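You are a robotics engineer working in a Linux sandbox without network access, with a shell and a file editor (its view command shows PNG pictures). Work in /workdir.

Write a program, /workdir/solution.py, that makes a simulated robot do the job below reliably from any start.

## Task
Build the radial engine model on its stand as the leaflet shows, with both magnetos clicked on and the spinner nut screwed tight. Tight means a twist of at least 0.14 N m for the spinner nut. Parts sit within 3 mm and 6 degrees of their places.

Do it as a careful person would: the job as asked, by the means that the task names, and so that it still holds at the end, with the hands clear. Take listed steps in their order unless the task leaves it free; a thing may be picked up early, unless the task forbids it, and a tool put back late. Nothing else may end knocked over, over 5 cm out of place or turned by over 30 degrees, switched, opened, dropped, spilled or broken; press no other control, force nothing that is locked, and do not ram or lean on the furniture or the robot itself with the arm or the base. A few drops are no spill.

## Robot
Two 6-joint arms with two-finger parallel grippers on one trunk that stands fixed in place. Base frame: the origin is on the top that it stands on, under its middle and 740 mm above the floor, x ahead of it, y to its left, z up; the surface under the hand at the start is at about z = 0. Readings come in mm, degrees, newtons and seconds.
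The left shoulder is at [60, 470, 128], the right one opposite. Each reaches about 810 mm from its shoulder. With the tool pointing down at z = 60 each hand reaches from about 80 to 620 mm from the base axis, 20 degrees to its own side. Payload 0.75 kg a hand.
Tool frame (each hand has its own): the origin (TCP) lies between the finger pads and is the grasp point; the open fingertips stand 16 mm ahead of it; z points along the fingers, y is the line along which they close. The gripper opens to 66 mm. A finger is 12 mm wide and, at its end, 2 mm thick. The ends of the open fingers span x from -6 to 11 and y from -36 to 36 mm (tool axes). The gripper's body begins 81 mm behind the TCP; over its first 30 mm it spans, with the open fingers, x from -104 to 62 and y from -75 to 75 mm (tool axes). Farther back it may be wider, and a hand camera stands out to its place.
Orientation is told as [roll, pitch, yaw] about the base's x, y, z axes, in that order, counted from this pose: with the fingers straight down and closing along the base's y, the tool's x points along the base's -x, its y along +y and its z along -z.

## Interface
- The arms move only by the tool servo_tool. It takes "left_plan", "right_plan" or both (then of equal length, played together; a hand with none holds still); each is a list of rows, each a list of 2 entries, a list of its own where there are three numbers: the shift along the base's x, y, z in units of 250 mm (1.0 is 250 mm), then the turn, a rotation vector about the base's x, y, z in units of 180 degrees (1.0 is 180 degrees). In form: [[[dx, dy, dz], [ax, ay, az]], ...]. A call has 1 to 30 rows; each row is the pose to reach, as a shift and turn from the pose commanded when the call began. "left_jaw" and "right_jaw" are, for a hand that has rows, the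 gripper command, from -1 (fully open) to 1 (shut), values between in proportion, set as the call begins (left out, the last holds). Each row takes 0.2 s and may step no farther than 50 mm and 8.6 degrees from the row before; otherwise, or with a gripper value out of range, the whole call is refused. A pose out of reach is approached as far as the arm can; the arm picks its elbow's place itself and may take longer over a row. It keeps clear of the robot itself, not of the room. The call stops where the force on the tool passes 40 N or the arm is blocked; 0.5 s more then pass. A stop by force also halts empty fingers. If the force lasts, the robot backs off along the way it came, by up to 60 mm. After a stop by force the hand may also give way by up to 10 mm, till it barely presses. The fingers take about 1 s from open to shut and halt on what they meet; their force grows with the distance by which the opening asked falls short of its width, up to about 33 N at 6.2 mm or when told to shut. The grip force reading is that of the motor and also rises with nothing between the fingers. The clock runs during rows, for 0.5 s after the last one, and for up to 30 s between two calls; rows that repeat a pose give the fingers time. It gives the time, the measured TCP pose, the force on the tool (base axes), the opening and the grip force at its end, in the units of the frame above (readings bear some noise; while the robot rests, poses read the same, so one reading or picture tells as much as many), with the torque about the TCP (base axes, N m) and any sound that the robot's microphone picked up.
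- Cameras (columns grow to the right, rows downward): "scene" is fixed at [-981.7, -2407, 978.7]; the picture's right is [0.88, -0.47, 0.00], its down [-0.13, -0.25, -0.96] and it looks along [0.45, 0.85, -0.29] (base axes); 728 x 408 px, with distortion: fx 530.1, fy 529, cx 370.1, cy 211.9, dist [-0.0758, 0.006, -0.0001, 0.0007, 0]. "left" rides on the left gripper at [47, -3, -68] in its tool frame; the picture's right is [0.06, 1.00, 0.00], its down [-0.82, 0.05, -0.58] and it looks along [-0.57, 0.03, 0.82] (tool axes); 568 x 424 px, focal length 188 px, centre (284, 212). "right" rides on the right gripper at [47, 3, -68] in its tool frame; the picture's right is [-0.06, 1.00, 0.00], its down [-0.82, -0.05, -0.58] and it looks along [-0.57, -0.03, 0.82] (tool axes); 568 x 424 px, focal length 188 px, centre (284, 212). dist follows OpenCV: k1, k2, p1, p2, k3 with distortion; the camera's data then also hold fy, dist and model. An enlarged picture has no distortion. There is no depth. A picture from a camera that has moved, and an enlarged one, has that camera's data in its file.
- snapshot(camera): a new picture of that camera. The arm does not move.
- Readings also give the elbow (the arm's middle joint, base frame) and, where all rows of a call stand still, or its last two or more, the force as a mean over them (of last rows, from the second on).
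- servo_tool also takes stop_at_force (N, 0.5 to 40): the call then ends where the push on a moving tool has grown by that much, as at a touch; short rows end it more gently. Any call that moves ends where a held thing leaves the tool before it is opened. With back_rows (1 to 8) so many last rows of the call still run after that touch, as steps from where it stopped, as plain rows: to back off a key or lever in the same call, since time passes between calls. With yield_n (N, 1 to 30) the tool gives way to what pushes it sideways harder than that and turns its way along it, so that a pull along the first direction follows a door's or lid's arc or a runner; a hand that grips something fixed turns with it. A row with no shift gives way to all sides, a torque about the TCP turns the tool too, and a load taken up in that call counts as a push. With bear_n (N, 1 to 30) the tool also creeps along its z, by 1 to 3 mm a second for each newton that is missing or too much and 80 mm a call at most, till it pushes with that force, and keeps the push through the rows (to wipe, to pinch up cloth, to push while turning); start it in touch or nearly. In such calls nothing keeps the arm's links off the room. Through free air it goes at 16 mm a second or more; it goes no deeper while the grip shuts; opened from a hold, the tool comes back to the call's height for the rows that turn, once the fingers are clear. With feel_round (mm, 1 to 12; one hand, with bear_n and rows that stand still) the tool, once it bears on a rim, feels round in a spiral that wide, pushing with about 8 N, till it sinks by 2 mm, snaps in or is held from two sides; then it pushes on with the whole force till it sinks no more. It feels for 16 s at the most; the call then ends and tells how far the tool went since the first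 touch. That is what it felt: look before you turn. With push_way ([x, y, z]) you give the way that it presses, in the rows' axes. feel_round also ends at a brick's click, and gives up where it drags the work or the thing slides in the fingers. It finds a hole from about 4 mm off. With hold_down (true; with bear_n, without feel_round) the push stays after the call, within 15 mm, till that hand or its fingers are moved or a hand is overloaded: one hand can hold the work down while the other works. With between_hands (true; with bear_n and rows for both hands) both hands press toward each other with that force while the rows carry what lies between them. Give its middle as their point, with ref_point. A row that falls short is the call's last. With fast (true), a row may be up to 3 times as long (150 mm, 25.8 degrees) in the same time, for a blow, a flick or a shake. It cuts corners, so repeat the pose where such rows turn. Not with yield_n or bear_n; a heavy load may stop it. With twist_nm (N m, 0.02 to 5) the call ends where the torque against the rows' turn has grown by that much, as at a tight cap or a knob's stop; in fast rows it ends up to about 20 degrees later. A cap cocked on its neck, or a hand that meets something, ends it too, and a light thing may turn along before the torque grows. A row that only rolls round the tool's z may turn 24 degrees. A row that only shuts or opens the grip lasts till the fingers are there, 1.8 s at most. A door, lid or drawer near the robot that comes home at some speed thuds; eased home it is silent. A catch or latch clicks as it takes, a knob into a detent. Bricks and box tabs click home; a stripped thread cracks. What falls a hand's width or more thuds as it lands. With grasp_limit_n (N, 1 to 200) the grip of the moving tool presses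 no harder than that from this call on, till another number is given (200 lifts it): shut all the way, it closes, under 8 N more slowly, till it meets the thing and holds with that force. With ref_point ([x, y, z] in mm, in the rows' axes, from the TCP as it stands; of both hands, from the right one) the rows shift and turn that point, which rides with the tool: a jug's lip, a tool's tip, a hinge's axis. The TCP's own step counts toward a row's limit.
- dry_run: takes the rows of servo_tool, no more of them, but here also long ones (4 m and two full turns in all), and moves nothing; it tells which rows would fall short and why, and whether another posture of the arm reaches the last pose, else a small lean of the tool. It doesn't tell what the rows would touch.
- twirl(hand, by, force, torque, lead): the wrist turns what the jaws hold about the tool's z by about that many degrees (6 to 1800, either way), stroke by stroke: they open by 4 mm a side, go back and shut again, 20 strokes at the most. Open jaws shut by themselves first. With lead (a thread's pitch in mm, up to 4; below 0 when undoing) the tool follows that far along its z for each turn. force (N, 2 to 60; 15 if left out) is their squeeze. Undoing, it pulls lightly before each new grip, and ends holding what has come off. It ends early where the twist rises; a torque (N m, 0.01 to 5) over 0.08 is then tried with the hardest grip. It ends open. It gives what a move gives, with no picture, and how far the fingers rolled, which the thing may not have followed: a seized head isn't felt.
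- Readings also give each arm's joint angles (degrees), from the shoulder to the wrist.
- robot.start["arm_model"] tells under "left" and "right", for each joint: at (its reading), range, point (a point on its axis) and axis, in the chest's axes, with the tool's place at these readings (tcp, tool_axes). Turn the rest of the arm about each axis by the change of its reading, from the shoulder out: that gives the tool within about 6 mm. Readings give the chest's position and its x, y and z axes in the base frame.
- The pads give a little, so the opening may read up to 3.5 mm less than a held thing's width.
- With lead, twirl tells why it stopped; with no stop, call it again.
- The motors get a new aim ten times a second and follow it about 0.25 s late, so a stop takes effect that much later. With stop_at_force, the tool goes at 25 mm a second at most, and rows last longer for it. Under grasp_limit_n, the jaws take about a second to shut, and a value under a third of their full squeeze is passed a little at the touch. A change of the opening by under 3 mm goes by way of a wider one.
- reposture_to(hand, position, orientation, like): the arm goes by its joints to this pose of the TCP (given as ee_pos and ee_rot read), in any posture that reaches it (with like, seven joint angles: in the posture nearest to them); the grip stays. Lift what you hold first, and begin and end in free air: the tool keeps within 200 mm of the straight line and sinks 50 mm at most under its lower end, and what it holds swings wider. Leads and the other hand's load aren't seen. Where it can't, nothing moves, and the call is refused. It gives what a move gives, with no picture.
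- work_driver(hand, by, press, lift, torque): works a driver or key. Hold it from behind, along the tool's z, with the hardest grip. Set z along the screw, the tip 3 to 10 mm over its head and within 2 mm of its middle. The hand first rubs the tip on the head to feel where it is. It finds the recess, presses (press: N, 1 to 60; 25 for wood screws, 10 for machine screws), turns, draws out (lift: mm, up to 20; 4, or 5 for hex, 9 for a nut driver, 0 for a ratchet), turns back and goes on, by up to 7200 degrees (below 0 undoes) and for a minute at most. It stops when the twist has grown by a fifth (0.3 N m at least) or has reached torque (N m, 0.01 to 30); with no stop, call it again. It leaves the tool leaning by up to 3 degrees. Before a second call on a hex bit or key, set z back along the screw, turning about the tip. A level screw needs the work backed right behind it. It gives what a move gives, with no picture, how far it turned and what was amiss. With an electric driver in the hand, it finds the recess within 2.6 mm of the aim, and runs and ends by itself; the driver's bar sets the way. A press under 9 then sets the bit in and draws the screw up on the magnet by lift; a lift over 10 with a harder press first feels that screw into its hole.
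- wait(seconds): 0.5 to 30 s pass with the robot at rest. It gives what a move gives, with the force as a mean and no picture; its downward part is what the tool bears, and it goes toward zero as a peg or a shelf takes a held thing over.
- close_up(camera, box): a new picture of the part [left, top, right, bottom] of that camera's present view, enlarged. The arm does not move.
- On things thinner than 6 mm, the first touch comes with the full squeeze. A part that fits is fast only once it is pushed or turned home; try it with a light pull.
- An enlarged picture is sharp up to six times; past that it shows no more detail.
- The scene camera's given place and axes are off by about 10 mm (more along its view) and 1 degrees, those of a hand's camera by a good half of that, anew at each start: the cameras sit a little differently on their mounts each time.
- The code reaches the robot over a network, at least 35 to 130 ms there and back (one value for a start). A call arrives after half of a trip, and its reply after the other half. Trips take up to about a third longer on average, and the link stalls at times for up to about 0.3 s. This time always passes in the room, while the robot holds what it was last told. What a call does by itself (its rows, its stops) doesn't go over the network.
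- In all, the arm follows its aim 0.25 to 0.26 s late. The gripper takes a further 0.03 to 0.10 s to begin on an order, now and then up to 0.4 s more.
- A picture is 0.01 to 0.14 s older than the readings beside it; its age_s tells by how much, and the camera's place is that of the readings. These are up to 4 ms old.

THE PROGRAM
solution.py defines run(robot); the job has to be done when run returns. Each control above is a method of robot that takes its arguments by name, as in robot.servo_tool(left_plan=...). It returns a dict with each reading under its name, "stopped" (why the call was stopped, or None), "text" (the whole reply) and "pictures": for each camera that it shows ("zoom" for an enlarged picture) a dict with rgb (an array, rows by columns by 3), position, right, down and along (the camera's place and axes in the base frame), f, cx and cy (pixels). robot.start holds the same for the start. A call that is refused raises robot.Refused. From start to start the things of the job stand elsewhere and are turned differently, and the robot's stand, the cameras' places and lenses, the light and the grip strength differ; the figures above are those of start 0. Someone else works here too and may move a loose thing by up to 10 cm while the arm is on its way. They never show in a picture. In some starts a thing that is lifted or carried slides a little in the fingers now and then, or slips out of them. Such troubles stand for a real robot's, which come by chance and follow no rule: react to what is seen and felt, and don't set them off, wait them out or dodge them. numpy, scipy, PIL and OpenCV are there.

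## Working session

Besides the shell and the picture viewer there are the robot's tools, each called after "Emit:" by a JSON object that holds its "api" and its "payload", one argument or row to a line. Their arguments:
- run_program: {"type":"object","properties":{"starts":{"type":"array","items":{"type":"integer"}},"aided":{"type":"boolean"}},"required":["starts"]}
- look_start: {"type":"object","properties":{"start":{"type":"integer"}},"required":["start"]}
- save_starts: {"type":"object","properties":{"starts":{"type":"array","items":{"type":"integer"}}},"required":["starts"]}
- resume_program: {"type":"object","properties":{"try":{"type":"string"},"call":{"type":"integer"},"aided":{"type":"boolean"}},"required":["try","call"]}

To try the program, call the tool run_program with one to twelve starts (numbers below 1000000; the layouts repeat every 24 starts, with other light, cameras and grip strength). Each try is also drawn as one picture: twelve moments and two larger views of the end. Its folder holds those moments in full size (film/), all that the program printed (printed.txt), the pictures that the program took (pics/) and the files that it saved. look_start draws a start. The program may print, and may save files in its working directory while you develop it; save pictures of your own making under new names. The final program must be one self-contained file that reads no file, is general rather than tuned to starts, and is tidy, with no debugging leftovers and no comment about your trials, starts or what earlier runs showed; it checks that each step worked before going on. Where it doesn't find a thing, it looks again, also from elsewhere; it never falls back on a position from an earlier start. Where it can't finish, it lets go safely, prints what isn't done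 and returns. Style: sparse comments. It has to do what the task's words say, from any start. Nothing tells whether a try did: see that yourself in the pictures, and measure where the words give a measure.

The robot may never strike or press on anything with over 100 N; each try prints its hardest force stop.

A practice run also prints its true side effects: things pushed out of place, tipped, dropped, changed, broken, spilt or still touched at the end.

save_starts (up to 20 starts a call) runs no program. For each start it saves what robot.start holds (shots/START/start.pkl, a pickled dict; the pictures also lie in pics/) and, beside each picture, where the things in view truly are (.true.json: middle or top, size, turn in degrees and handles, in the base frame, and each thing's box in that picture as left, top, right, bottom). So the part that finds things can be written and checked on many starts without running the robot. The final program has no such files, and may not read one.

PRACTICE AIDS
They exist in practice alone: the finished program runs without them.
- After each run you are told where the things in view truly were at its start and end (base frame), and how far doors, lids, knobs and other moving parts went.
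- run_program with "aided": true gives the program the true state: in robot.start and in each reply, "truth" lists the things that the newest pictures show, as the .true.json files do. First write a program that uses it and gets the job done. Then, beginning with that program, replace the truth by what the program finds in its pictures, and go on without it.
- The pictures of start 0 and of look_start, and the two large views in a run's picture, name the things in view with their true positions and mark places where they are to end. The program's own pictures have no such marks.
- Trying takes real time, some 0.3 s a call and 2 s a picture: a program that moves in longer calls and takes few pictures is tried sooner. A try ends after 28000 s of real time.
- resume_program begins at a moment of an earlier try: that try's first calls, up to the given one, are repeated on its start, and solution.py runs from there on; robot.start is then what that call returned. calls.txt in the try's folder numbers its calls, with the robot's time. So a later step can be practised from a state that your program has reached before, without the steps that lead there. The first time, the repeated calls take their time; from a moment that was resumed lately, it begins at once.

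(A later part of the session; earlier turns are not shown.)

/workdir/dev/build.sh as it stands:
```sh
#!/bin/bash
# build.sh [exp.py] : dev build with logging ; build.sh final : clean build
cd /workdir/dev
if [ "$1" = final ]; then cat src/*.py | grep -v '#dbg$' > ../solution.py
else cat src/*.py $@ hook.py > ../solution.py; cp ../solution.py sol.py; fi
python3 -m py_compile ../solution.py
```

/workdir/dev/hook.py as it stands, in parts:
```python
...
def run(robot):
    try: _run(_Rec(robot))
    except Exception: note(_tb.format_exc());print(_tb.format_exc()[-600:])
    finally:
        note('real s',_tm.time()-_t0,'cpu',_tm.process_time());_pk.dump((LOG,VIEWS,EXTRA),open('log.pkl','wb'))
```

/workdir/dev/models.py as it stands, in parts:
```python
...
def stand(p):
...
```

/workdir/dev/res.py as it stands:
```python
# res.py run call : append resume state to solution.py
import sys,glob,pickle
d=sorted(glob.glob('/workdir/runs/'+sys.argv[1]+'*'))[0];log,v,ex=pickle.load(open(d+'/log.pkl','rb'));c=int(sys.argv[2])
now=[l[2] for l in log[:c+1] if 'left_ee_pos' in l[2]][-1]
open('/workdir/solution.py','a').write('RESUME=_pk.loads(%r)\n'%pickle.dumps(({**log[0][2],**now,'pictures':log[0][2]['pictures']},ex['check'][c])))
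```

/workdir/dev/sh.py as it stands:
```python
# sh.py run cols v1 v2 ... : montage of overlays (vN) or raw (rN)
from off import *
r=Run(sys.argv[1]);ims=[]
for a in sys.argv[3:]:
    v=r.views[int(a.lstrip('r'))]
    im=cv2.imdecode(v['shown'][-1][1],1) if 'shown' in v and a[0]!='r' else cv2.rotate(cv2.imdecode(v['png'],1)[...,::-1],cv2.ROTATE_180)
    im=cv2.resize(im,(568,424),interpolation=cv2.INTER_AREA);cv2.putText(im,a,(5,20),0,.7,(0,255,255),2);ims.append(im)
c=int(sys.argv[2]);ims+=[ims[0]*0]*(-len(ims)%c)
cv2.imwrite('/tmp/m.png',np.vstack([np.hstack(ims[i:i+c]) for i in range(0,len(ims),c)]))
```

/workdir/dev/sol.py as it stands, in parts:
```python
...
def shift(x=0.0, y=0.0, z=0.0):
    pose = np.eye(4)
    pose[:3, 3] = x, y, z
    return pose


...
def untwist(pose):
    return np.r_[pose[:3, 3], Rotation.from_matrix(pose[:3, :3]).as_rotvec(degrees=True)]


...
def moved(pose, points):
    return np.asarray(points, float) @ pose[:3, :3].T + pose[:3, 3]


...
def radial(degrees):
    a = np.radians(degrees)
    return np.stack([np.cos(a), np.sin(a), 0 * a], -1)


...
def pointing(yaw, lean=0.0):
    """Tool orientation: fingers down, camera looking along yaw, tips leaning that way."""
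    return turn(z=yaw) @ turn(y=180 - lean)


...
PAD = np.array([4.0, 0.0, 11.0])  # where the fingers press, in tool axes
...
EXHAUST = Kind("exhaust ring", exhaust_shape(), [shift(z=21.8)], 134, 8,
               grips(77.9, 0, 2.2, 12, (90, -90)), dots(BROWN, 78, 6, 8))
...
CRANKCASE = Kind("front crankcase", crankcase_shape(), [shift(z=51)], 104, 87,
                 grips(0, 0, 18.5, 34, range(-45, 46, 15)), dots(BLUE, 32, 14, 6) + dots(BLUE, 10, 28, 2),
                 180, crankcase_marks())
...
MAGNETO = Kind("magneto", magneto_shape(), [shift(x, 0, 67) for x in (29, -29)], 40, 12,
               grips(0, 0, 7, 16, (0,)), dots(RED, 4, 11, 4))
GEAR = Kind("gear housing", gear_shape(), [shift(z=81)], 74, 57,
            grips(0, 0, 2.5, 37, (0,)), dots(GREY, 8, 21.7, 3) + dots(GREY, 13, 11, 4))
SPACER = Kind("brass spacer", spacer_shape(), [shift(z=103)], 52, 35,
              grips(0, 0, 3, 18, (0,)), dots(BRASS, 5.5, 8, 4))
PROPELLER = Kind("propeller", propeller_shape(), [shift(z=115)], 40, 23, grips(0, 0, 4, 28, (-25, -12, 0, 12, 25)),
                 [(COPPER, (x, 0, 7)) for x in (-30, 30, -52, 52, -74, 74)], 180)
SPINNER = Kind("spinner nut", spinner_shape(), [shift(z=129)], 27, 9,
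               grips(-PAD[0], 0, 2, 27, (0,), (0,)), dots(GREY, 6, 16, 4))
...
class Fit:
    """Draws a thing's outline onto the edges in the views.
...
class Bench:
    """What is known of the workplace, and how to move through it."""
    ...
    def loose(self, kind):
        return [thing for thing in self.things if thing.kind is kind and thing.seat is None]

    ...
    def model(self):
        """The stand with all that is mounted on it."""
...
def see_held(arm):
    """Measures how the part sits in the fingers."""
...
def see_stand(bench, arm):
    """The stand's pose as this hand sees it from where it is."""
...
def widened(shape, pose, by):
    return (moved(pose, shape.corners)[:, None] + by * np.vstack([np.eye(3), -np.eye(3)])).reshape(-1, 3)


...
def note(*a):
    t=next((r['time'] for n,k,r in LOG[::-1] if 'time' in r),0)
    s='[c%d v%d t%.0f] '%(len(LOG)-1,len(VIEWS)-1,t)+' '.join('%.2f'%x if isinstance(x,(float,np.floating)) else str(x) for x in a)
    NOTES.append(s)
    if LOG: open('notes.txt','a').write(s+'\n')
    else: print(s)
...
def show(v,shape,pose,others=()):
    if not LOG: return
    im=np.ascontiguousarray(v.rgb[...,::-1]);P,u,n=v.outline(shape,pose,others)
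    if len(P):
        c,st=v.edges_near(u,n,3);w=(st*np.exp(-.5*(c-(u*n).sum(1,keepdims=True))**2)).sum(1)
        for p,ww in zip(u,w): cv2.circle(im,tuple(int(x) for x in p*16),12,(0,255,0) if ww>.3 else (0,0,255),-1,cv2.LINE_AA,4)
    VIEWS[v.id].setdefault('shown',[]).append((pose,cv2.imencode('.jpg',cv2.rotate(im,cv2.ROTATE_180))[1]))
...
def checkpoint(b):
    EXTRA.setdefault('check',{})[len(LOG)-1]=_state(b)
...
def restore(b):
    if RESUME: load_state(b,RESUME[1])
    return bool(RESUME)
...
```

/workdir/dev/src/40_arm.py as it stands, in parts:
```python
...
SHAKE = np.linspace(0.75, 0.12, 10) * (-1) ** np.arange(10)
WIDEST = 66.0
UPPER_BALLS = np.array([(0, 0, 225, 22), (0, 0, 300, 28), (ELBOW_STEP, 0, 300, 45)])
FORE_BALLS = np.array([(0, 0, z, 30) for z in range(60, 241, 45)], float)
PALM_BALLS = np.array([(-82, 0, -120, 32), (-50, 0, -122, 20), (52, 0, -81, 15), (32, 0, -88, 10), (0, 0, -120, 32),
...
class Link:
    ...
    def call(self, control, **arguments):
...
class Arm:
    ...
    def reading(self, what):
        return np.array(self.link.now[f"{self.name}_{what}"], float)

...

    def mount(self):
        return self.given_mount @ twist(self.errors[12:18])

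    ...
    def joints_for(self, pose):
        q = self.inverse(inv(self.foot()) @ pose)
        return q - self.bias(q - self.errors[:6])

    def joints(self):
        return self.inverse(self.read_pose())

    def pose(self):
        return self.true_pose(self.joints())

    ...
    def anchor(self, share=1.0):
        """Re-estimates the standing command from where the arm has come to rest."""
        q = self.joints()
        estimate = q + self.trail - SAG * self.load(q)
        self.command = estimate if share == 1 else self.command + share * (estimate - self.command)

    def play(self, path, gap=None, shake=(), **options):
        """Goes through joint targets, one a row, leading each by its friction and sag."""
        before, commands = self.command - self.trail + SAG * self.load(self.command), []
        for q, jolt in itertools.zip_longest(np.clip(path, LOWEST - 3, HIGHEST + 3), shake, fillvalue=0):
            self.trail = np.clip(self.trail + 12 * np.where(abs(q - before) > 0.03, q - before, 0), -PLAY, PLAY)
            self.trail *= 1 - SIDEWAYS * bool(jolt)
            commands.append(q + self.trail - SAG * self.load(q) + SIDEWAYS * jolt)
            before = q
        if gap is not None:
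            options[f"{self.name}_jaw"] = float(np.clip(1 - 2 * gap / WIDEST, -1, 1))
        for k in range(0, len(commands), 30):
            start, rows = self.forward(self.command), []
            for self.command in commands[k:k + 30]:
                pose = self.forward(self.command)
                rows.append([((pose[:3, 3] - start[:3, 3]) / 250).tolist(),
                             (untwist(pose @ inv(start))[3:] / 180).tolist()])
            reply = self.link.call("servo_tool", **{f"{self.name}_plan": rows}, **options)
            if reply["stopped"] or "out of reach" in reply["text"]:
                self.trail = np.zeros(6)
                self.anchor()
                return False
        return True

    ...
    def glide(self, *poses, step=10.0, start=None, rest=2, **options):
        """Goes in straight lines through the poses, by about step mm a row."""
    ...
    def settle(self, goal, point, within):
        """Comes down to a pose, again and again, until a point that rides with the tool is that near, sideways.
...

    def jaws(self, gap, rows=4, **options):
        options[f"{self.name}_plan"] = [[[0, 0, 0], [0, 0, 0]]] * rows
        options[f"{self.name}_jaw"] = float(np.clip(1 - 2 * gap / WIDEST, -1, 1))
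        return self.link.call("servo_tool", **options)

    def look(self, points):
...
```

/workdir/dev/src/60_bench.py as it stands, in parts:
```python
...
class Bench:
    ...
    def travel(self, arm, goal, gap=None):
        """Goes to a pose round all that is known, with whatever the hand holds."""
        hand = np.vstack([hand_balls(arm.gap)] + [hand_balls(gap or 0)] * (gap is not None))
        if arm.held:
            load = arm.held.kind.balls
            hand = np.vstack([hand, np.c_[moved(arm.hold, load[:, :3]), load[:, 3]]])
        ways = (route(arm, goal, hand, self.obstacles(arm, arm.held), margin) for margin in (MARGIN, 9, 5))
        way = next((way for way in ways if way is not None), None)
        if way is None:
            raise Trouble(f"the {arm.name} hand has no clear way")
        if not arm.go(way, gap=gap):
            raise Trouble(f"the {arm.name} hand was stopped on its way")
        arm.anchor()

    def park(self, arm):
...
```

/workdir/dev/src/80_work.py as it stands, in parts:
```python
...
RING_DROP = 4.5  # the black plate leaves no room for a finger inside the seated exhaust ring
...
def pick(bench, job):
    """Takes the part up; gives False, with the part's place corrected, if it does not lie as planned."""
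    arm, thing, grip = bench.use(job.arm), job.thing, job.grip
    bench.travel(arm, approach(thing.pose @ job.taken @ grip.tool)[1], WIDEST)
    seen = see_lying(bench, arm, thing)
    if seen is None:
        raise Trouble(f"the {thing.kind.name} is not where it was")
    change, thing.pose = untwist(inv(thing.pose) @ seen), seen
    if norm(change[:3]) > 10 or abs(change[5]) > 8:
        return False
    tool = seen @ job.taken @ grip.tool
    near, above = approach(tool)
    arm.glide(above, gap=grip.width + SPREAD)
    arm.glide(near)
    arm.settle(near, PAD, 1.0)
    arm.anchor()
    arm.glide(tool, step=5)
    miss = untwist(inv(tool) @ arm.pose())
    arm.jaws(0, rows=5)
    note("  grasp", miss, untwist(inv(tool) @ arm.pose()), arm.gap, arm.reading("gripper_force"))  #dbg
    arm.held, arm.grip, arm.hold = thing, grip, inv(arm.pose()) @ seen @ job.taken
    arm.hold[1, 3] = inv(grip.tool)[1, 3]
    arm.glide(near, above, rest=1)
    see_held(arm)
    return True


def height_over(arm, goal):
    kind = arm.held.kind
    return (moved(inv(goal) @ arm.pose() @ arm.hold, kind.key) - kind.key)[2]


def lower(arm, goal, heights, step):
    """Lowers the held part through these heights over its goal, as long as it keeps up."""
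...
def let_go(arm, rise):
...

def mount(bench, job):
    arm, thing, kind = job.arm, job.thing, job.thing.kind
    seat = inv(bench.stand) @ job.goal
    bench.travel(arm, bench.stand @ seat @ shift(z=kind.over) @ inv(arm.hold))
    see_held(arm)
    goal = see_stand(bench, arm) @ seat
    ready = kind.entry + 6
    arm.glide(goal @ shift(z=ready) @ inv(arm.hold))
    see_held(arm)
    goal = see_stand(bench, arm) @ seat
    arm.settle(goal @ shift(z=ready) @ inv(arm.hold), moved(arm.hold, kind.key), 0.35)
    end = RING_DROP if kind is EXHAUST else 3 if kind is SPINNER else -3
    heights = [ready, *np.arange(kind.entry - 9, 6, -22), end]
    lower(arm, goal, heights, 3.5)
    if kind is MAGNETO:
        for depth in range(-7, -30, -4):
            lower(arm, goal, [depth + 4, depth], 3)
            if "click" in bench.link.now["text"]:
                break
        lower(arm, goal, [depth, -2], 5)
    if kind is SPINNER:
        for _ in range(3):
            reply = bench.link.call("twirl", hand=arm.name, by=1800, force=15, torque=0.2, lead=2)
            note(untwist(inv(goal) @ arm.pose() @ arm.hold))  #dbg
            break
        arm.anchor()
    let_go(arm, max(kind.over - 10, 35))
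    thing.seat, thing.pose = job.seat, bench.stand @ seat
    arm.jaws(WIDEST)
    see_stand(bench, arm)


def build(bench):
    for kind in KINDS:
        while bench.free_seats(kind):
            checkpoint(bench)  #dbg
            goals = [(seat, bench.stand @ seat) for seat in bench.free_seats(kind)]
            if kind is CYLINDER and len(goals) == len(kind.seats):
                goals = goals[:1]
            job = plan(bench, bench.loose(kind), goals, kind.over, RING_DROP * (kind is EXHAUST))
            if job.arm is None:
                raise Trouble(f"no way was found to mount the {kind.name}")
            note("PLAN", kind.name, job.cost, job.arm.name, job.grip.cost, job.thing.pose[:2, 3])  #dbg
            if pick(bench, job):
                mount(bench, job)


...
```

View /tmp/m.png

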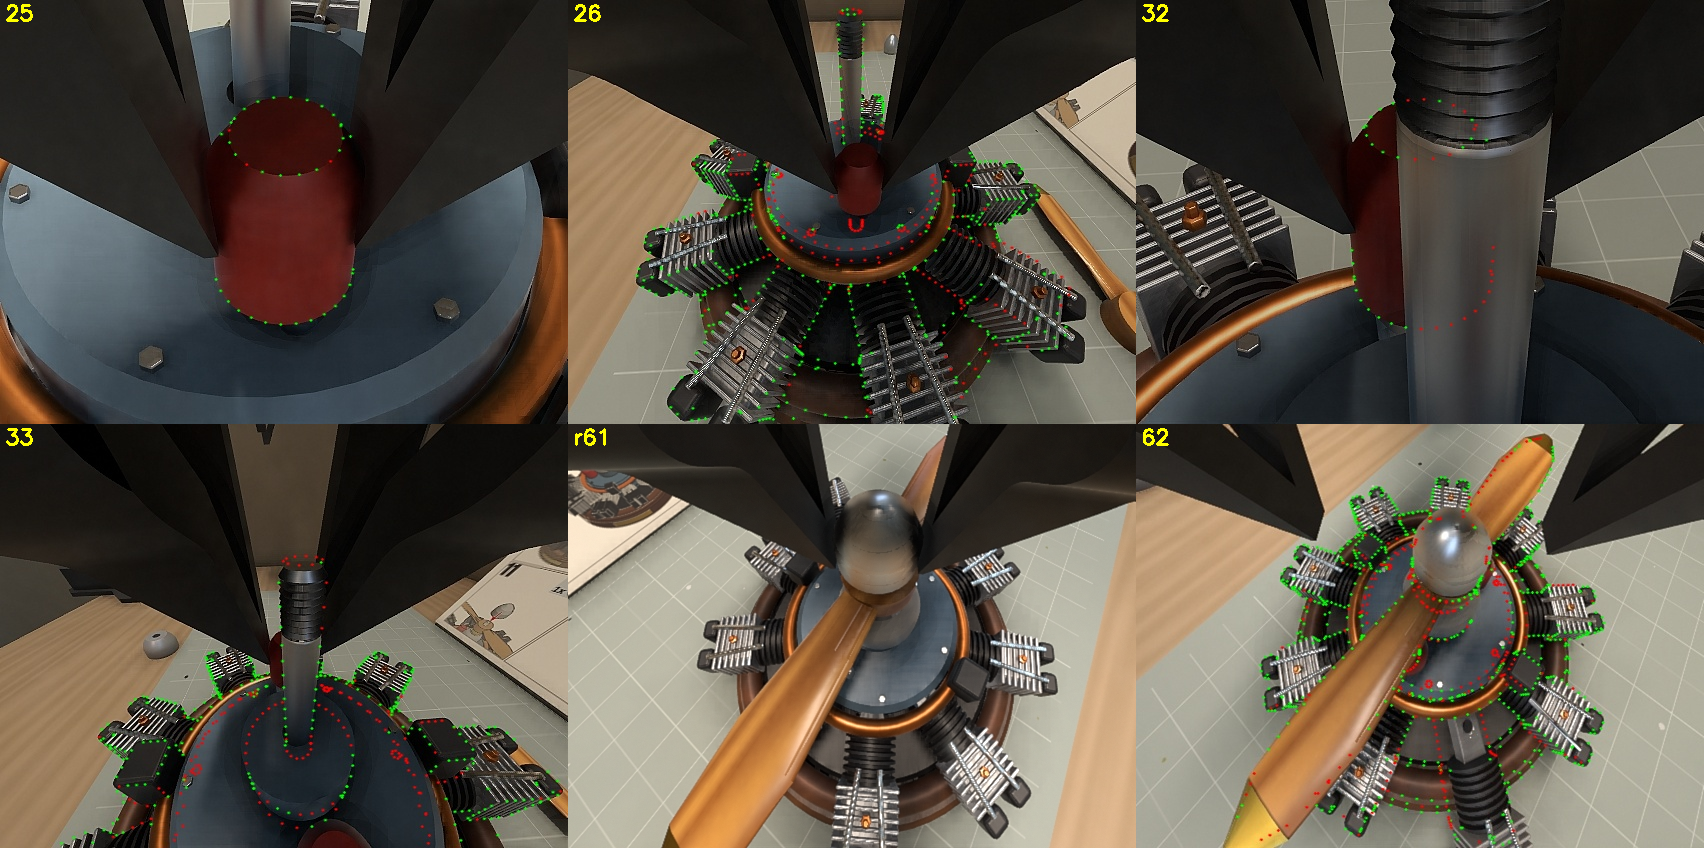

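```bash
cd /workdir/dev; python3 - <<'E'
p='src/40_arm.py';s=open(p).read()
s=s.replace('''    def jaws(self, gap, rows=4, **options):
        options[f"{self.name}_plan"] = [[[0, 0, 0], [0, 0, 0]]] * rows
        options[f"{self.name}_jaw"] = float(np.clip(1 - 2 * gap / WIDEST, -1, 1))
        return self.link.call("servo_tool", **options)
''','''    def servo(self, rows, gap=None, **options):
        if gap is not None:
            options[f"{self.name}_jaw"] = float(np.clip(1 - 2 * gap / WIDEST, -1, 1))
        return self.link.call("servo_tool", **{f"{self.name}_plan": rows}, **options)

    def jaws(self, gap):
        self.servo([STILL] * 5, gap)

    def feel(self, force):
        """Presses down and feels round for a hole."""
        self.servo([STILL] * 3, bear_n=force, feel_round=4, push_way=[0, 0, -1])
        self.reset()
''')
s=s.replace('''        if gap is not None:
            options[f"{self.name}_jaw"] = float(np.clip(1 - 2 * gap / WIDEST, -1, 1))
        for k in range(0, len(commands), 30):''','''        for k in range(0, len(commands), 30):''')
s=s.replace('''self.link.call("servo_tool", **{f"{self.name}_plan": rows}, **options)
            if reply["stopped"] or "out of reach" in reply["text"]:
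                self.trail = np.zeros(6)
                self.anchor()
''','''self.servo(rows, gap, **options)
            if reply["stopped"] or "out of reach" in reply["text"]:
                self.reset()
''')
s=s.replace('''    def play(''','''    def reset(self):
        """For after the robot has moved the command by itself."""
        self.trail = np.zeros(6)
        self.anchor()

    def play(''')
s=s.replace("WIDEST = 66.0\n","WIDEST = 66.0\nSTILL = [[0, 0, 0], [0, 0, 0]]\n")
open(p,'w').write(s)
p='src/60_bench.py';s=open(p).read()
s=s.replace("        arm.anchor()\n","        arm.anchor(0.5)\n");open(p,'w').write(s)
p='src/80_work.py';s=open(p).read()
s=s.replace("""    arm.glide(near)
    arm.settle(near, PAD, 1.0)
    arm.anchor()
    arm.glide(tool, step=5)""","""    arm.settle(near, PAD, 1.0)
    arm.glide(tool, step=5, start=near)""")
a=s.index("def mount(");b=s.index("def build(")
s=s[:a]+'''def mount(bench, job):
    arm, thing, kind = job.arm, job.thing, job.thing.kind
    seat = inv(bench.stand) @ job.goal
    bench.travel(arm, bench.stand @ seat @ shift(z=kind.over) @ inv(arm.hold))
    for attempt in range(4):
        see_held(arm)
        goal = true = see_stand(bench, arm) @ seat
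        if not attempt and kind in (CRANKCASE, GEAR, SPACER, PROPELLER): goal = shift(*2*radial(kind.over*50.))@goal
        ready = kind.entry + 5
        arm.settle(goal @ shift(z=ready) @ inv(arm.hold), moved(arm.hold, kind.key), 0.35)
        end = RING_DROP if kind is EXHAUST else 3 if kind is SPINNER else -3
        first = kind.entry - 9 if kind.entry > 15 else end
        lower(arm, goal, [ready, first], 2.5)
        if kind.entry > 15:
            if height_over(arm, goal) > kind.entry - 3:
                arm.feel(8)
                note("felt", untwist(inv(true) @ arm.pose() @ arm.hold))
            h = height_over(arm, goal)
            if h < kind.entry - 2:
                lower(arm, true, [*np.arange(h, end, -22), end], 4)
        if kind is MAGNETO:
            for depth in range(-7, -30, -4):
                if "snap" in bench.link.now["text"]:
                    break
                lower(arm, goal, [depth + 4, depth], 3)
            lower(arm, goal, [depth + 4, -2], 5)
        see_held(arm)
        note("down", untwist(inv(true) @ arm.pose() @ arm.hold))
        if height_over(arm, goal) < (9 if end > 0 else 2.2):
            break
        arm.glide(goal @ shift(z=ready + 10) @ inv(arm.hold), step=5)
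    if kind is SPINNER:
        checkpoint(bench)
        for _ in range(8):
            reply = bench.link.call("twirl", hand=arm.name, by=1800, force=15, torque=0.2, lead=2)
            note(untwist(inv(goal) @ arm.pose() @ arm.hold), arm.reading("joint angles"))  #dbg
            if len(reply["text"].split("chest axes")[1].split("\\n")) > 3 or reply["stopped"]: break
        arm.reset()
    let_go(arm, max(kind.over - 10, 35))
    thing.seat, thing.pose = job.seat, bench.stand @ seat
    arm.jaws(WIDEST)
    see_stand(bench, arm)


'''+s[b:]
open(p,'w').write(s)
E
./build.sh; python3 res.py 012 374
```

```text
(no output)
```

Emit:
{"api": "resume_program", "payload": {
  "try": "012_start4",
  "call": 374
}}

```text
start 4: the program ran to its end; ended at 619 s after 5 calls; force stops 0; side effects: none; picture: runs/018_start4/film.png
truly, at the start (base frame, mm): engine stand middle [342.0, 28.0, 69.0], turned -89.0 degrees; exhaust ring middle [415.0, -224.0, 6.0], turned -93.0 degrees; engine cylinder middle [121.0, 105.0, 15.0], turned -20.0 degrees; engine cylinder middle [241.0, 381.0, 15.0], turned -71.0 degrees; engine cylinder middle [253.0, 282.0, 15.0], turned 145.0 degrees; engine cylinder middle [258.0, 192.0, 15.0], turned -167.0 degrees; engine cylinder middle [184.0, -3.0, 15.0], turned -90.0 degrees; engine cylinder middle [103.0, 250.0, 15.0], turned -105.0 degrees; engine cylinder middle [394.0, 152.0, 15.0], turned 6.0 degrees; engine cylinder middle [343.0, 270.0, 15.0], turned 73.0 degrees; engine cylinder middle [504.0, 375.0, 15.0], turned -85.0 degrees; front crankcase middle [260.0, -129.0, 15.0], turned -103.0 degrees; ignition ring middle [217.0, -279.0, 10.0], turned -44.0 degrees; brass spacer middle [599.0, -256.0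, 6.0], turned -110.0 degrees; wooden propeller middle [471.0, -8.0, 7.0], turned -89.0 degrees; magneto middle [343.0, -346.0, 11.0], turned 16.0 degrees
truly, at the end (base frame, mm): engine stand middle [322.0, 50.0, 69.0], turned -89.0 degrees; exhaust ring middle [322.0, 50.0, 28.0], turned -65.0 degrees; engine cylinder middle [333.0, -7.0, 49.0], turned -78.0 degrees; engine cylinder middle [366.0, 88.0, 49.0], turned 40.0 degrees; engine cylinder middle [381.0, 51.0, 49.0], turned 0.0 degrees; engine cylinder middle [292.0, 101.0, 49.0], turned 120.0 degrees; engine cylinder middle [293.0, -1.0, 49.0], turned -119.0 degrees; engine cylinder middle [103.0, 250.0, 15.0], turned -105.0 degrees; engine cylinder middle [267.0, 29.0, 49.0], turned -159.0 degrees; engine cylinder middle [266.0, 70.0, 49.0], turned 161.0 degrees; engine cylinder middle [331.0, 108.0, 49.0], turned 80.0 degrees; front crankcase middle [260.0, -129.0, 15.0], turned -103.0 degrees; ignition ring middle [217.0, -279.0, 10.0], turned -44.0 degrees; gear housing middle [169.0, 214.0, 11.0], turned -123.0 degrees; brass spacer middle [599.0, -256.0, 6.0], turned -110.0 degrees; wooden propeller middle [471.0, -8.0, 7.0], turned -89.0 degrees
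Traceback (most recent call last):
  File "solution.py", line 1555, in run
    try: _run(_Rec(robot))
         ~~~~^^^^^^^^^^^^^
  File "solution.py", line 1494, in run
    build(bench)
    ~~~~~^^^^^^^
  File "solution.py", line 1480, in build
    if pick(bench, job):
       ~~~~^^^^^^^^^^^^
  File "solution.py", line 1392, in pick
    arm.jaws(0, rows=5)
    ~~~~~~~~^^^^^^^^^^^
TypeError: Arm.jaws() got an unexpected keyword argument 'rows'
```

```bash
cd /workdir/runs/018*; grep -vE "settle|lying|grasp" notes.txt | cut -d']' -f2- | tr -s ' ' | cut -c1-300
```

```text
 PLAN cylinder 3.09 left 2.00 [100.63 249.42]
 Traceback (most recent call last):
 File "solution.py", line 1555, in run
 try: _run(_Rec(robot))
 ~~~~^^^^^^^^^^^^^
 File "solution.py", line 1494, in run
 build(bench)
 ~~~~~^^^^^^^
 File "solution.py", line 1480, in build
 if pick(bench, job):
 ~~~~^^^^^^^^^^^^
 File "solution.py", line 1392, in pick
 arm.jaws(0, rows=5)
 ~~~~~~~~^^^^^^^^^^^
TypeError: Arm.jaws() got an unexpected keyword argument 'rows'

 real s 6.23 cpu 0.85
```

```bash
cd /workdir/dev; sed -i 's/arm.jaws(0, rows=5)/arm.jaws(0)/' src/80_work.py; python3 -m pyflakes --version 2>&1 | head -1; ./build.sh; python3 res.py 012 374
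```

```text
python3.13: No module named pyflakes
```

Emit:
{"api": "resume_program", "payload": {
  "try": "012_start4",
  "call": 374
}}

```text
start 4: the program ran to its end; ended at 1118 s after 213 calls; force stops 0; side effects: none; picture: runs/019_start4/film.png
truly, at the start (base frame, mm): engine stand middle [342.0, 28.0, 69.0], turned -89.0 degrees; exhaust ring middle [415.0, -224.0, 6.0], turned -93.0 degrees; engine cylinder middle [121.0, 105.0, 15.0], turned -20.0 degrees; engine cylinder middle [241.0, 381.0, 15.0], turned -71.0 degrees; engine cylinder middle [253.0, 282.0, 15.0], turned 145.0 degrees; engine cylinder middle [258.0, 192.0, 15.0], turned -167.0 degrees; engine cylinder middle [184.0, -3.0, 15.0], turned -90.0 degrees; engine cylinder middle [103.0, 250.0, 15.0], turned -105.0 degrees; engine cylinder middle [394.0, 152.0, 15.0], turned 6.0 degrees; engine cylinder middle [343.0, 270.0, 15.0], turned 73.0 degrees; engine cylinder middle [504.0, 375.0, 15.0], turned -85.0 degrees; front crankcase middle [260.0, -129.0, 15.0], turned -103.0 degrees; ignition ring middle [217.0, -279.0, 10.0], turned -44.0 degrees; brass spacer middle [599.0, -256.0, 6.0], turned -110.0 degrees; wooden propeller middle [471.0, -8.0, 7.0], turned -89.0 degrees; magneto middle [343.0, -346.0, 11.0], turned 16.0 degrees
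truly, at the end (base frame, mm): engine stand middle [322.0, 51.0, 69.0], turned -89.0 degrees; exhaust ring middle [322.0, 51.0, 28.0], turned -65.0 degrees; engine cylinder middle [333.0, -7.0, 49.0], turned -78.0 degrees; engine cylinder middle [366.0, 89.0, 49.0], turned 40.0 degrees; engine cylinder middle [381.0, 51.0, 49.0], turned 0.0 degrees; engine cylinder middle [292.0, 101.0, 49.0], turned 120.0 degrees; engine cylinder middle [293.0, 0.0, 49.0], turned -119.0 degrees; engine cylinder middle [367.0, 13.0, 49.0], turned -39.0 degrees; engine cylinder middle [267.0, 30.0, 49.0], turned -159.0 degrees; engine cylinder middle [266.0, 70.0, 49.0], turned 161.0 degrees; engine cylinder middle [331.0, 109.0, 49.0], turned 80.0 degrees; front crankcase middle [322.0, 51.0, 67.0], turned -89.0 degrees; ignition ring middle [322.0, 52.0, 70.0], turned 91.0 degrees; gear housing middle [322.0, 50.0, 93.0], turned -120.0 degrees; brass spacer middle [321.0, 50.0, 110.0], turned -73.0 degrees; wooden propeller middle [322.0, 50.0, 123.0], turned -82.0 degrees
```

```bash
cd /workdir/runs/019*; grep -vE "settle|lying|grasp" notes.txt | cut -d']' -f2- | tr -s ' ' | cut -c1-300
```

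```text
 PLAN cylinder 3.09 left 2.00 [100.63 249.42]
 held 25.70 0.51 0.76 [ 0.55 0.29 -0.66 -0.59 -2.22 -0.52]
 held 25.70 0.44 0.75 [ 0.27 -0.11 -0.54 0.6 0.71 0.69]
 stand (0.4788156, 610) 0.73 [ 1.22 0.37 0.24 -0.01 0. -0.05]
 lower -3 [-0.79 0.7 0.28 -0.08 -0.06 0.04] [ 7.5 -10.4 2.2] 25.70
 held 25.70 0.52 0.81 [ 0.16 -0.03 0.04 -0.08 0.92 -0.17]
 down [-1.15 0.64 0.51 -0. 0.86 0.2 ]
 stand (0.47847477, 734) 0.74 [-1.16 -0.43 0.03 -0.02 -0.01 -0.03]
 PLAN front crankcase 1.74 right 1.23 [ 260.8 -128.94]
 held 32.60 0.68 0.74 [ 0.02 0.26 -0.05 0.04 -0.04 -0.06]
 held 32.60 0.66 0.74 [ 0.07 -0.01 0.02 -0.07 0.09 0.01]
 stand (0.554667, 465) 0.71 [-0.13 -0.46 -0.59 -0.03 -0.01 0.05]
 lower 78 [-0.24 -0.9 86.79 -0.48 -0.6 -0.17] [4.6 8.4 5.6] 32.60
 > servo_tool None the right tool went since the first touch: [1.3, 0.4, -60.4]
 felt [ 0.77 -0.61 15.12 -0.68 -1.18 -0.18]
 lower -3 [ 0.72 -0.35 0.45 0.08 -0.34 0.1 ] [-1.7 -4.2 15.7] 32.60
 held 32.60 0.52 0.71 [ 0.22 0.02 -0.42 0.34 -0.03 -0.11]
 down [ 0.36 -0.29 0.77 -0.24 -0.19 0.09]
 stand (0.47709608, 841) 0.73 [-0.32 0.23 0.26 0.07 -0.01 -0.08]
 PLAN ignition ring 2.38 right 1.23 [ 218.83 -278.97]
 held 12.80 0.78 0.81 [-0.24 0.18 -0.33 0.11 -0.38 -0.4 ]
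 held 12.80 0.59 0.83 [-0.33 -0.1 0.11 -0.05 0.22 0.05]
 stand (0.50796837, 948) 0.75 [ 0.59 -0.44 -0.19 0.04 -0.06 0.09]
 lower -3 [ 1.49 -0.69 1.5 -0.44 -0.35 -0.27] [-0.8 4. 7.1] 12.80
 held 12.80 0.58 0.81 [ 0.09 -0.02 -0.1 -0.44 0.12 -0.52]
 down [ 1.66 -0.76 1.73 -0.55 0.25 0.06]
 stand (0.54844594, 1034) 0.74 [-0.06 0.42 0.07 0.09 -0.08 0.09]
 PLAN magneto 0.89 right 0.31 [ 345.59 -344.91]
 held 14.20 0.78 0.83 [-0.57 0.14 1.56 -0. 0.12 -0.03]
 held 14.20 0.71 0.80 [ 0.06 -0.01 0.01 0.03 0.08 -0. ]
 stand (0.40253383, 683) 0.67 [-0.13 0.2 0.05 0.06 0.03 -0.08]
 > servo_tool None heard: snap
 lower -3 [-0.27 -0.86 0.25 -0.35 -0.11 0.04] [ 1.2 2.3 11.1] 14.20
 lower -2 [ 0.16 -0.72 0.33 -0.26 -0.21 0.06] [-3.3 -4.8 1. ] 14.20
 held 14.20 0.70 0.79 [-0.02 0.01 0.04 -0.01 0.03 -0. ]
 down [ 0.19 -0.71 0.3 -0.25 -0.19 0.06]
 stand (0.44646493, 834) 0.71 [-0.26 -0.22 0.14 0.02 -0.04 0.1 ]
 PLAN magneto 1.99 right 1.23 [ 553.08 -237.18]
 held 14.20 0.82 0.83 [-0.32 0.18 1.19 -0.29 0.33 0.06]
 held 14.10 0.56 0.74 [ 0.2 0. -0.09 0.21 -0.21 -0.08]
 stand (0.47054148, 513) 0.70 [ 0.27 -0.05 0.51 0.07 0.01 -0.28]
 lower -3 [ 0.42 -0.07 1.2 -0.09 -0.14 0.15] [0. 1.6 4.8] 14.10
 > servo_tool None heard: snap
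 lower -7 [ 0.27 0.3 -0.02 -0. -0.24 0.2 ] [ 2.5 1.7 10.8] 14.10
 lower -2 [ 0.27 0.29 0.19 -0. -0.24 0.1 ] [ 0.4 1.5 -2.5] 14.10
 held 14.10 0.13 0.25 [ 0.18 0. -0.29 0.09 0.72 -0.04]
 down [-0.17 0.28 0.38 -0.09 0.48 0.1 ]
 stand (0.46591368, 518) 0.70 [0.05 0.2 0.37 0.09 0.02 0.03]
 PLAN gear housing 0.98 left 0.00 [166.67 213.34]
 held 35.30 0.73 0.74 [-0.05 0.15 0.17 -0.21 -0.23 -0.02]
 held 35.30 0.72 0.78 [ 0.05 -0.02 0.01 0.07 0.03 0. ]
 stand (0.5245139, 825) 0.72 [-0.32 0.35 0.84 0.13 -0.19 0.16]
 lower 48 [ 0.44 0.28 56.55 0.04 -0.84 0.09] [ 2.7 -3.4 13.6] 35.30
 > servo_tool stopped in row 3 (left hand): it sank and bears again, or is held from two sides; the commanded pose is now the measured one the left tool went since the first touch: [0.6, -2.5, -56.3] | stopped in row 3 (left hand): it sank and bears again, or is held from two sides; the commanded po
 felt [ 0.55 0.28 0.46 -0.04 -0.24 -0.07]
 lower -3 [ 0.58 0.18 0.35 0.06 -0.24 -0.06] [ 2.8 -1.9 9.1] 35.30
 held 35.30 0.64 0.66 [-0.02 -0. 0.07 0.03 0.03 -0. ]
 down [ 0.6 0.18 0.28 0.03 -0.21 -0.06]
 stand (0.47607648, 1082) 0.71 [-0.18 0.05 0.73 0.05 -0.03 0.06]
 PLAN brass spacer 2.91 right 1.23 [ 600.71 -253.22]
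 held 16.40 0.66 0.70 [ 0.19 0.19 1.03 -0.15 -0.03 0.06]
 held 16.40 0.77 0.77 [ 0.06 -0.02 0.2 0.42 1.72 -0.17]
 stand (0.49737778, 820) 0.70 [ 0.19 -0.45 0.21 0.03 0.09 -0.08]
 lower 26 [ 2.27 0.03 34.51 0.03 -1.08 0.21] [2.3 5. 9.8] 16.40
 > servo_tool stopped in row 3 (right hand): it sank and bears again, or is held from two sides; the commanded pose is now the measured one the right tool went since the first touch: [-1.4, -4.7, -34.0] | stopped in row 3 (right hand): it sank and bears again, or is held from two sides; the commande
 felt [ 0.42 0.34 0.52 1.13 -3.57 -0.29]
 lower -3 [ 0.23 0.12 0.7 0.19 -0.19 -0.01] [ -5.1 -10.9 1.3] 16.40
 held 16.40 0.53 0.65 [-0.48 0.04 -0.58 0.36 9.57 -0.21]
 down [-1.35 0.08 1.56 -0.21 9.38 0.09]
 stand (0.4905288, 828) 0.70 [-0.05 -0.4 0.08 0.1 0.14 0.02]
 PLAN propeller 1.80 left 1.23 [471.65 -4.94]
 held 26.70 0.79 0.80 [-0.3 0.14 0.24 -0.4 0. -0.09]
 held 26.70 0.72 0.81 [ 0.03 0.04 -0.03 0.39 0.02 0.05]
 stand (0.49174833, 601) 0.67 [-0.3 1.16 1.26 0.25 0.2 0.31]
 lower 14 [ 1.96 1.42 21.65 0.41 -0.83 -0.03] [ 1. -0.5 10.8] 26.70
 > servo_tool stopped in row 3 (left hand): it sank and bears again, or is held from two sides; the commanded pose is now the measured one the left tool went since the first touch: [-0.4, 3.8, -23.2] | stopped in row 3 (left hand): it sank and bears again, or is held from two sides; the commanded po
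 felt [-1.01 -0.79 -1.57 1.48 -1.54 0.55]
 lower -3 [-0.55 -0.69 -1.78 -0.2 -0.11 -0. ] [-4.7 7.1 2.1] 26.40
 held 26.40 0.40 0.67 [-1.1 -0. -0.74 -1.8 -2.51 -3.41]
 down [ 0.48 -0.15 -0.71 1.33 -2.17 3.82]
 stand (0.39858046, 777) 0.61 [ 0.37 -0.55 0.42 0.09 -0.01 -0.17]
 PLAN spinner nut 1.89 left 0.00 [397.78 397.62]
 held 25.50 0.57 0.76 [-0.11 0.04 1.51 -1.1 -1.48 -0.01]
 held 25.50 0.65 0.80 [-0.03 0.03 0.06 -0.15 0.58 -0.03]
 stand (0.40041643, 783) 0.65 [-0.48 -0.06 0.81 0.06 -0.03 -0.14]
 lower 3 [ 0.28 -0.38 7.42 0.17 -0.4 0.04] [ 2.3 -4.3 10.6] 25.50
 held 25.50 0.53 0.79 [-0.03 0.06 -0.07 -0.37 0.79 -0.06]
 down [ 0.22 -0.27 7.41 0.55 0.38 0.08]
 > twirl the force on the tool changed by as much as was asked; the commanded pose is now the measured one stopped: the force on the tool changed by as much as was asked; the commanded pose is now the measured one | fingers rolled: 150.0 | strokes: 2
 [ -0.5 -3.16 45.59 -4.49 -3.72 -173.86] [ 58.9 30.9 0. 51.8 -0.3 98.7 -175.3]
 stand (0.366924, 1085) 0.67 [ 0.7 -0.2 0.55 -0.09 0.12 0. ]
 real s 569.49 cpu 16.26
```

```bash
cd /workdir/dev; tail -22 ../runs/019*/notes.txt | cut -c1-60 | grep -v settle; n=$(tail -1 ../runs/019*/notes.txt | sed 's/.* v\([0-9]*\) .*/\1/'); python3 sh.py 019 3 $((n-7)) $((n-6)) $((n-4)) $((n-1)) r$n $((n-13))
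```

```text
[c186 v46 t1034]   held 26.40 0.40 0.67 [-1.1  -0.   -0.74 -
[c186 v46 t1034] down [ 0.48 -0.15 -0.71  1.33 -2.17  3.82]
[c191 v47 t1041]   stand (0.39858046, 777) 0.61 [ 0.37 -0.55
[c191 v47 t1041] PLAN spinner nut 1.89 left 0.00 [397.78 397
[c193 v48 t1045]   lying spinner nut 0.65 0.79 [397.68 397.8
[c197 v48 t1054]   grasp [ 1.11 -0.18  0.55 -0.03  0.27 -0.1
[c199 v49 t1056]   held 25.50 0.57 0.76 [-0.11  0.04  1.51 -
[c201 v50 t1060]   held 25.50 0.65 0.80 [-0.03  0.03  0.06 -
[c202 v51 t1060]   stand (0.40041643, 783) 0.65 [-0.48 -0.06
[c206 v51 t1075]   lower 3 [ 0.28 -0.38  7.42  0.17 -0.4   0
[c207 v52 t1075]   held 25.50 0.53 0.79 [-0.03  0.06 -0.07 -
[c207 v52 t1075] down [ 0.22 -0.27  7.41  0.55  0.38  0.08]
[c208 v52 t1111]   > twirl the force on the tool changed by 
[c208 v52 t1111] [  -0.5    -3.16   45.59   -4.49   -3.72 -1
[c213 v53 t1118]   stand (0.366924, 1085) 0.67 [ 0.7  -0.2  
[c213 v53 t1118] real s 569.49 cpu 16.26
```

View /tmp/m.png

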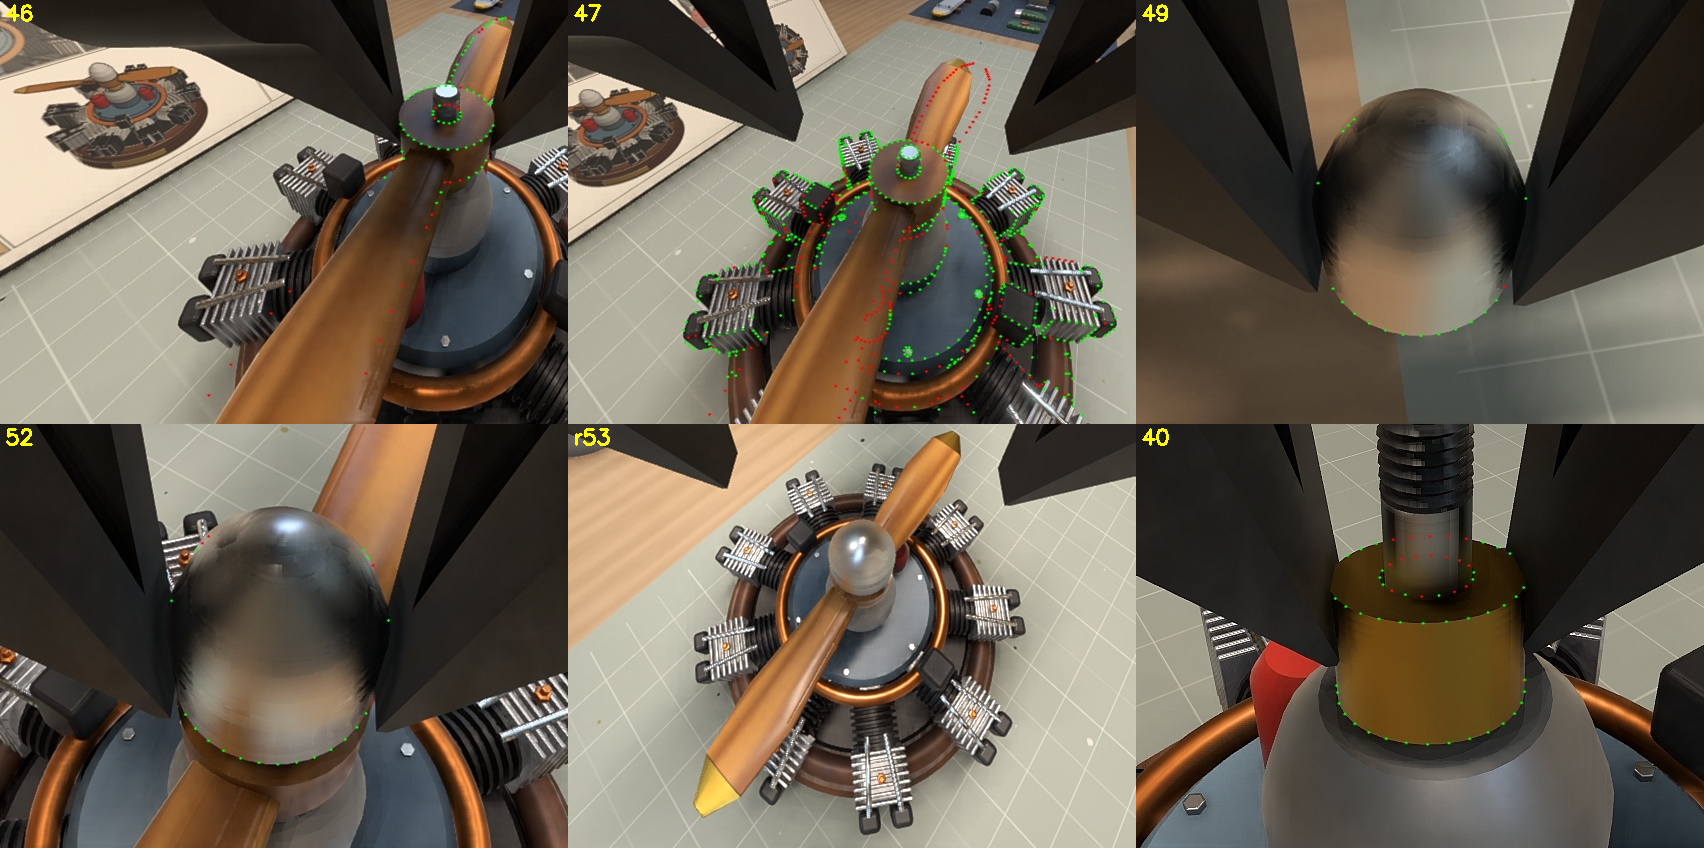

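```bash
cd /workdir/dev; cat > e2.py <<'E'

def run(robot):
    b=Bench(robot);restore(b);a=b.left
    T=a.pose();sp=b.loose(SPINNER)[0];sp.pose=b.stand@shift(z=136.4);dz=T[2,3]-136.4
    def q_at(z,j6):
        q=a.joints_for(shift(*T[:2,3],z+dz)@pointing(0));q[5]=j6;return q
    def look():
        v=a.look(widened(SPINNER.shape,sp.pose,12));m=b.model()
        f=Fit([v],SPINNER.shape,sp.pose,(.5,.5,3,.1,.1,.1),(8,5,3,2));sp.pose=f.pose;show(v,SPINNER.shape,f.pose)
        note('seen',untwist(inv(b.stand)@f.pose),f.quality)
    j=a.joints()[5]
    for s in range(6):
        z=a.pose()[2,3]-dz
        a.play([q_at(z,j)]*2);a.jaws(40);look()
        a.play([q_at(z,x) for x in np.linspace(j,160,18)]+[q_at(z,160)]*2)
        note('back',a.pose()[:3,3]-T[:3,3],a.reading('wrist_torque'))
        a.jaws(0);j=160;o=[]
        while j>-150:
            z=a.pose()[2,3]-dz
            ok=a.play([q_at(z-2,x) for x in np.linspace(j,j-80,9)[1:]],twist_nm=0.2);j=a.joints()[5]
            note(j,a.pose()[:3,3]-T[:3,3],a.reading('wrist_torque'),a.reading('force'),a.gap)
            if not ok:break
        if not ok:break
    a.jaws(40);look();checkpoint(b)
E
./build.sh e2.py; python3 res.py 019 207
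```

```text
(no output)
```

Emit:
{"api": "resume_program", "payload": {
  "try": "019_start4",
  "call": 207
}}

```text
start 4: the program ran to its end; ended at 328 s after 1 calls; force stops 0; side effects: re cyl4 is still touched; picture: runs/020_start4/film.png
truly, at the start (base frame, mm): engine stand middle [342.0, 28.0, 69.0], turned -89.0 degrees; exhaust ring middle [415.0, -224.0, 6.0], turned -93.0 degrees; engine cylinder middle [121.0, 105.0, 15.0], turned -20.0 degrees; engine cylinder middle [241.0, 381.0, 15.0], turned -71.0 degrees; engine cylinder middle [253.0, 282.0, 15.0], turned 145.0 degrees; engine cylinder middle [258.0, 192.0, 15.0], turned -167.0 degrees; engine cylinder middle [184.0, -3.0, 15.0], turned -90.0 degrees; engine cylinder middle [103.0, 250.0, 15.0], turned -105.0 degrees; engine cylinder middle [394.0, 152.0, 15.0], turned 6.0 degrees; engine cylinder middle [343.0, 270.0, 15.0], turned 73.0 degrees; engine cylinder middle [504.0, 375.0, 15.0], turned -85.0 degrees; front crankcase middle [260.0, -129.0, 15.0], turned -103.0 degrees; ignition ring middle [217.0, -279.0, 10.0], turned -44.0 degrees; brass spacer middle [599.0, -256.0, 6.0], turned -110.0 degrees; wooden propeller middle [471.0, -8.0, 7.0], turned -89.0 degrees; magneto middle [343.0, -346.0, 11.0], turned 16.0 degrees
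truly, at the end (base frame, mm): engine stand middle [322.0, 50.0, 69.0], turned -89.0 degrees; exhaust ring middle [322.0, 50.0, 28.0], turned -65.0 degrees; engine cylinder middle [121.0, 105.0, 15.0], turned -20.0 degrees; engine cylinder middle [241.0, 381.0, 15.0], turned -71.0 degrees; engine cylinder middle [381.0, 51.0, 49.0], turned 0.0 degrees; engine cylinder middle [258.0, 192.0, 15.0], turned -167.0 degrees; engine cylinder middle [292.0, -1.0, 65.0], turned -120.0 degrees; engine cylinder middle [103.0, 250.0, 15.0], turned -105.0 degrees; engine cylinder middle [394.0, 152.0, 15.0], turned 6.0 degrees; engine cylinder middle [343.0, 270.0, 15.0], turned 73.0 degrees; engine cylinder middle [504.0, 375.0, 15.0], turned -85.0 degrees; front crankcase middle [260.0, -129.0, 15.0], turned -103.0 degrees; ignition ring middle [217.0, -279.0, 10.0], turned -44.0 degrees; gear housing middle [169.0, 214.0, 11.0], turned -123.0 degrees; brass spacer middle [599.0, -256.0, 6.0], turned -110.0 degrees; wooden propeller middle [471.0, -8.0, 7.0], turned -89.0 degrees
File "solution.py", line 1508, in run
    a.play([q_at(z,j)]*2);a.jaws(40);look()
    ~~~~~~^^^^^^^^^^^^^^^
  File "solution.py", line 862, in play
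    reply = self.servo(rows, gap, **options)
  File "solution.py", line 914, in servo
    return self.link.call("servo_tool", **{f"{self.name}_plan": rows}, **options)
           ~~~~~~~~~~~~~~^^^^^^^^^^^^^^^^^^^^^^^^^^^^^^^^^^^^^^^^^^^^^^^^^^^^^^^^
  File "solution.py", line 732, in call
    raise Trouble(f"{control} was refused: {refusal}") from refusal
<run_path>.Trouble: servo_tool was refused: row 1 steps farther than a row can; nothing moved
```

```bash
cd /workdir/runs/; head -3 019*/calls.txt; tail -2 019*/calls.txt; cut -d']' -f2- 020*/notes.txt| tr -s ' ' | cut -c1-300
```

```text
1 2.8 s servo_tool
2 6.0 s servo_tool
3 6.1 s close_up
586 1117.6 s servo_tool
587 1117.6 s close_up
 REFUSED servo_tool row 1 steps farther than a row can; nothing moved
 Traceback (most recent call last):
 File "solution.py", line 730, in call
 reply = getattr(self.robot, control)(**arguments)
 File "solution.py", line 1542, in f
 try: r=getattr(s._r,n)(**k)
 ~~~~~~~~~~~~~~~^^^^^
 ~~~~~~~~~~~~^^
)
Refused: row 1 steps farther than a row can; nothing moved

The above exception was the direct cause of the following exception:

Traceback (most recent call last):
 File "solution.py", line 1579, in run
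 try: _run(_Rec(robot))
 ~~~~^^^^^^^^^^^^^
 File "solution.py", line 1508, in run
*2);a.jaws(40);look()
 ~~~~~~^^^^^^^^^^^^^^^
 File "solution.py", line 862, in play
 reply = self.servo(rows, gap, **options)
 File "solution.py", line 914, in servo
 return self.link.call("servo_tool", **{f"{self.name}_plan": rows}, **options)
 ~~~~~~~~~~~~~~^^^^^^^^^^^^^^^^^^^^^^^^^^^^^^^^^^^^^^^^^^^^^^^^^^^^^^^^
 File "solution.py", line 732, in call
 raise Trouble(f"{control} was refused: {refusal}") from refusal
<run_path>.Trouble: servo_tool was refused: row 1 steps farther than a row can; nothing moved

 real s 323.51 cpu 0.58
```

```bash
cd /workdir/dev; echo "print('resume call',int(open(d+'/calls.txt').read().split('\n')[-2].split()[0])-(len(log)-1)+c)" >> res.py; sed -i 's/print(_tb.format_exc()\[-600:\])/print(_tb.format_exc()[-150:])/' hook.py; ./build.sh e2.py; python3 res.py 019 207
```

```text
resume call 581
```

Emit:
{"api": "resume_program", "payload": {
  "try": "019_start4",
  "call": 581
}}

```text
start 4: the program ran to its end; ended at 1084 s after 6 calls; force stops 0; side effects: none; picture: runs/021_start4/film.png
truly, at the start (base frame, mm): engine stand middle [342.0, 28.0, 69.0], turned -89.0 degrees; exhaust ring middle [415.0, -224.0, 6.0], turned -93.0 degrees; engine cylinder middle [121.0, 105.0, 15.0], turned -20.0 degrees; engine cylinder middle [241.0, 381.0, 15.0], turned -71.0 degrees; engine cylinder middle [253.0, 282.0, 15.0], turned 145.0 degrees; engine cylinder middle [258.0, 192.0, 15.0], turned -167.0 degrees; engine cylinder middle [184.0, -3.0, 15.0], turned -90.0 degrees; engine cylinder middle [103.0, 250.0, 15.0], turned -105.0 degrees; engine cylinder middle [394.0, 152.0, 15.0], turned 6.0 degrees; engine cylinder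 middle [343.0, 270.0, 15.0], turned 73.0 degrees; engine cylinder middle [504.0, 375.0, 15.0], turned -85.0 degrees; front crankcase middle [260.0, -129.0, 15.0], turned -103.0 degrees; ignition ring middle [217.0, -279.0, 10.0], turned -44.0 degrees; brass spacer middle [599.0, -256.0, 6.0], turned -110.0 degrees; wooden propeller middle [471.0, -8.0, 7.0], turned -89.0 degrees; magneto middle [343.0, -346.0, 11.0], turned 16.0 degrees
truly, at the end (base frame, mm): engine stand middle [324.0, 49.0, 69.0], turned -89.0 degrees; exhaust ring middle [325.0, 49.0, 28.0], turned -65.0 degrees; engine cylinder middle [336.0, -8.0, 49.0], turned -78.0 degrees; engine cylinder middle [369.0, 87.0, 49.0], turned 41.0 degrees; engine cylinder middle [383.0, 50.0, 49.0], turned 1.0 degrees; engine cylinder middle [294.0, 100.0, 49.0], turned 121.0 degrees; engine cylinder middle [296.0, -2.0, 49.0], turned -119.0 degrees; engine cylinder middle [370.0, 12.0, 49.0], turned -39.0 degrees; engine cylinder middle [269.0, 28.0, 49.0], turned -159.0 degrees; engine cylinder middle [269.0, 69.0, 49.0], turned 161.0 degrees; engine cylinder middle [334.0, 107.0, 49.0], turned 81.0 degrees; front crankcase middle [324.0, 49.0, 67.0], turned -88.0 degrees; ignition ring middle [325.0, 50.0, 70.0], turned 91.0 degrees; gear housing middle [324.0, 49.0, 93.0], turned -121.0 degrees; brass spacer middle [324.0, 49.0, 110.0], turned -75.0 degrees; wooden propeller middle [471.0, -8.0, 7.0], turned -89.0 degrees
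ouble(f"{control} was refused: {refusal}") from refusal
<run_path>.Trouble: servo_tool was refused: row 1 steps farther than a row can; nothing moved
```

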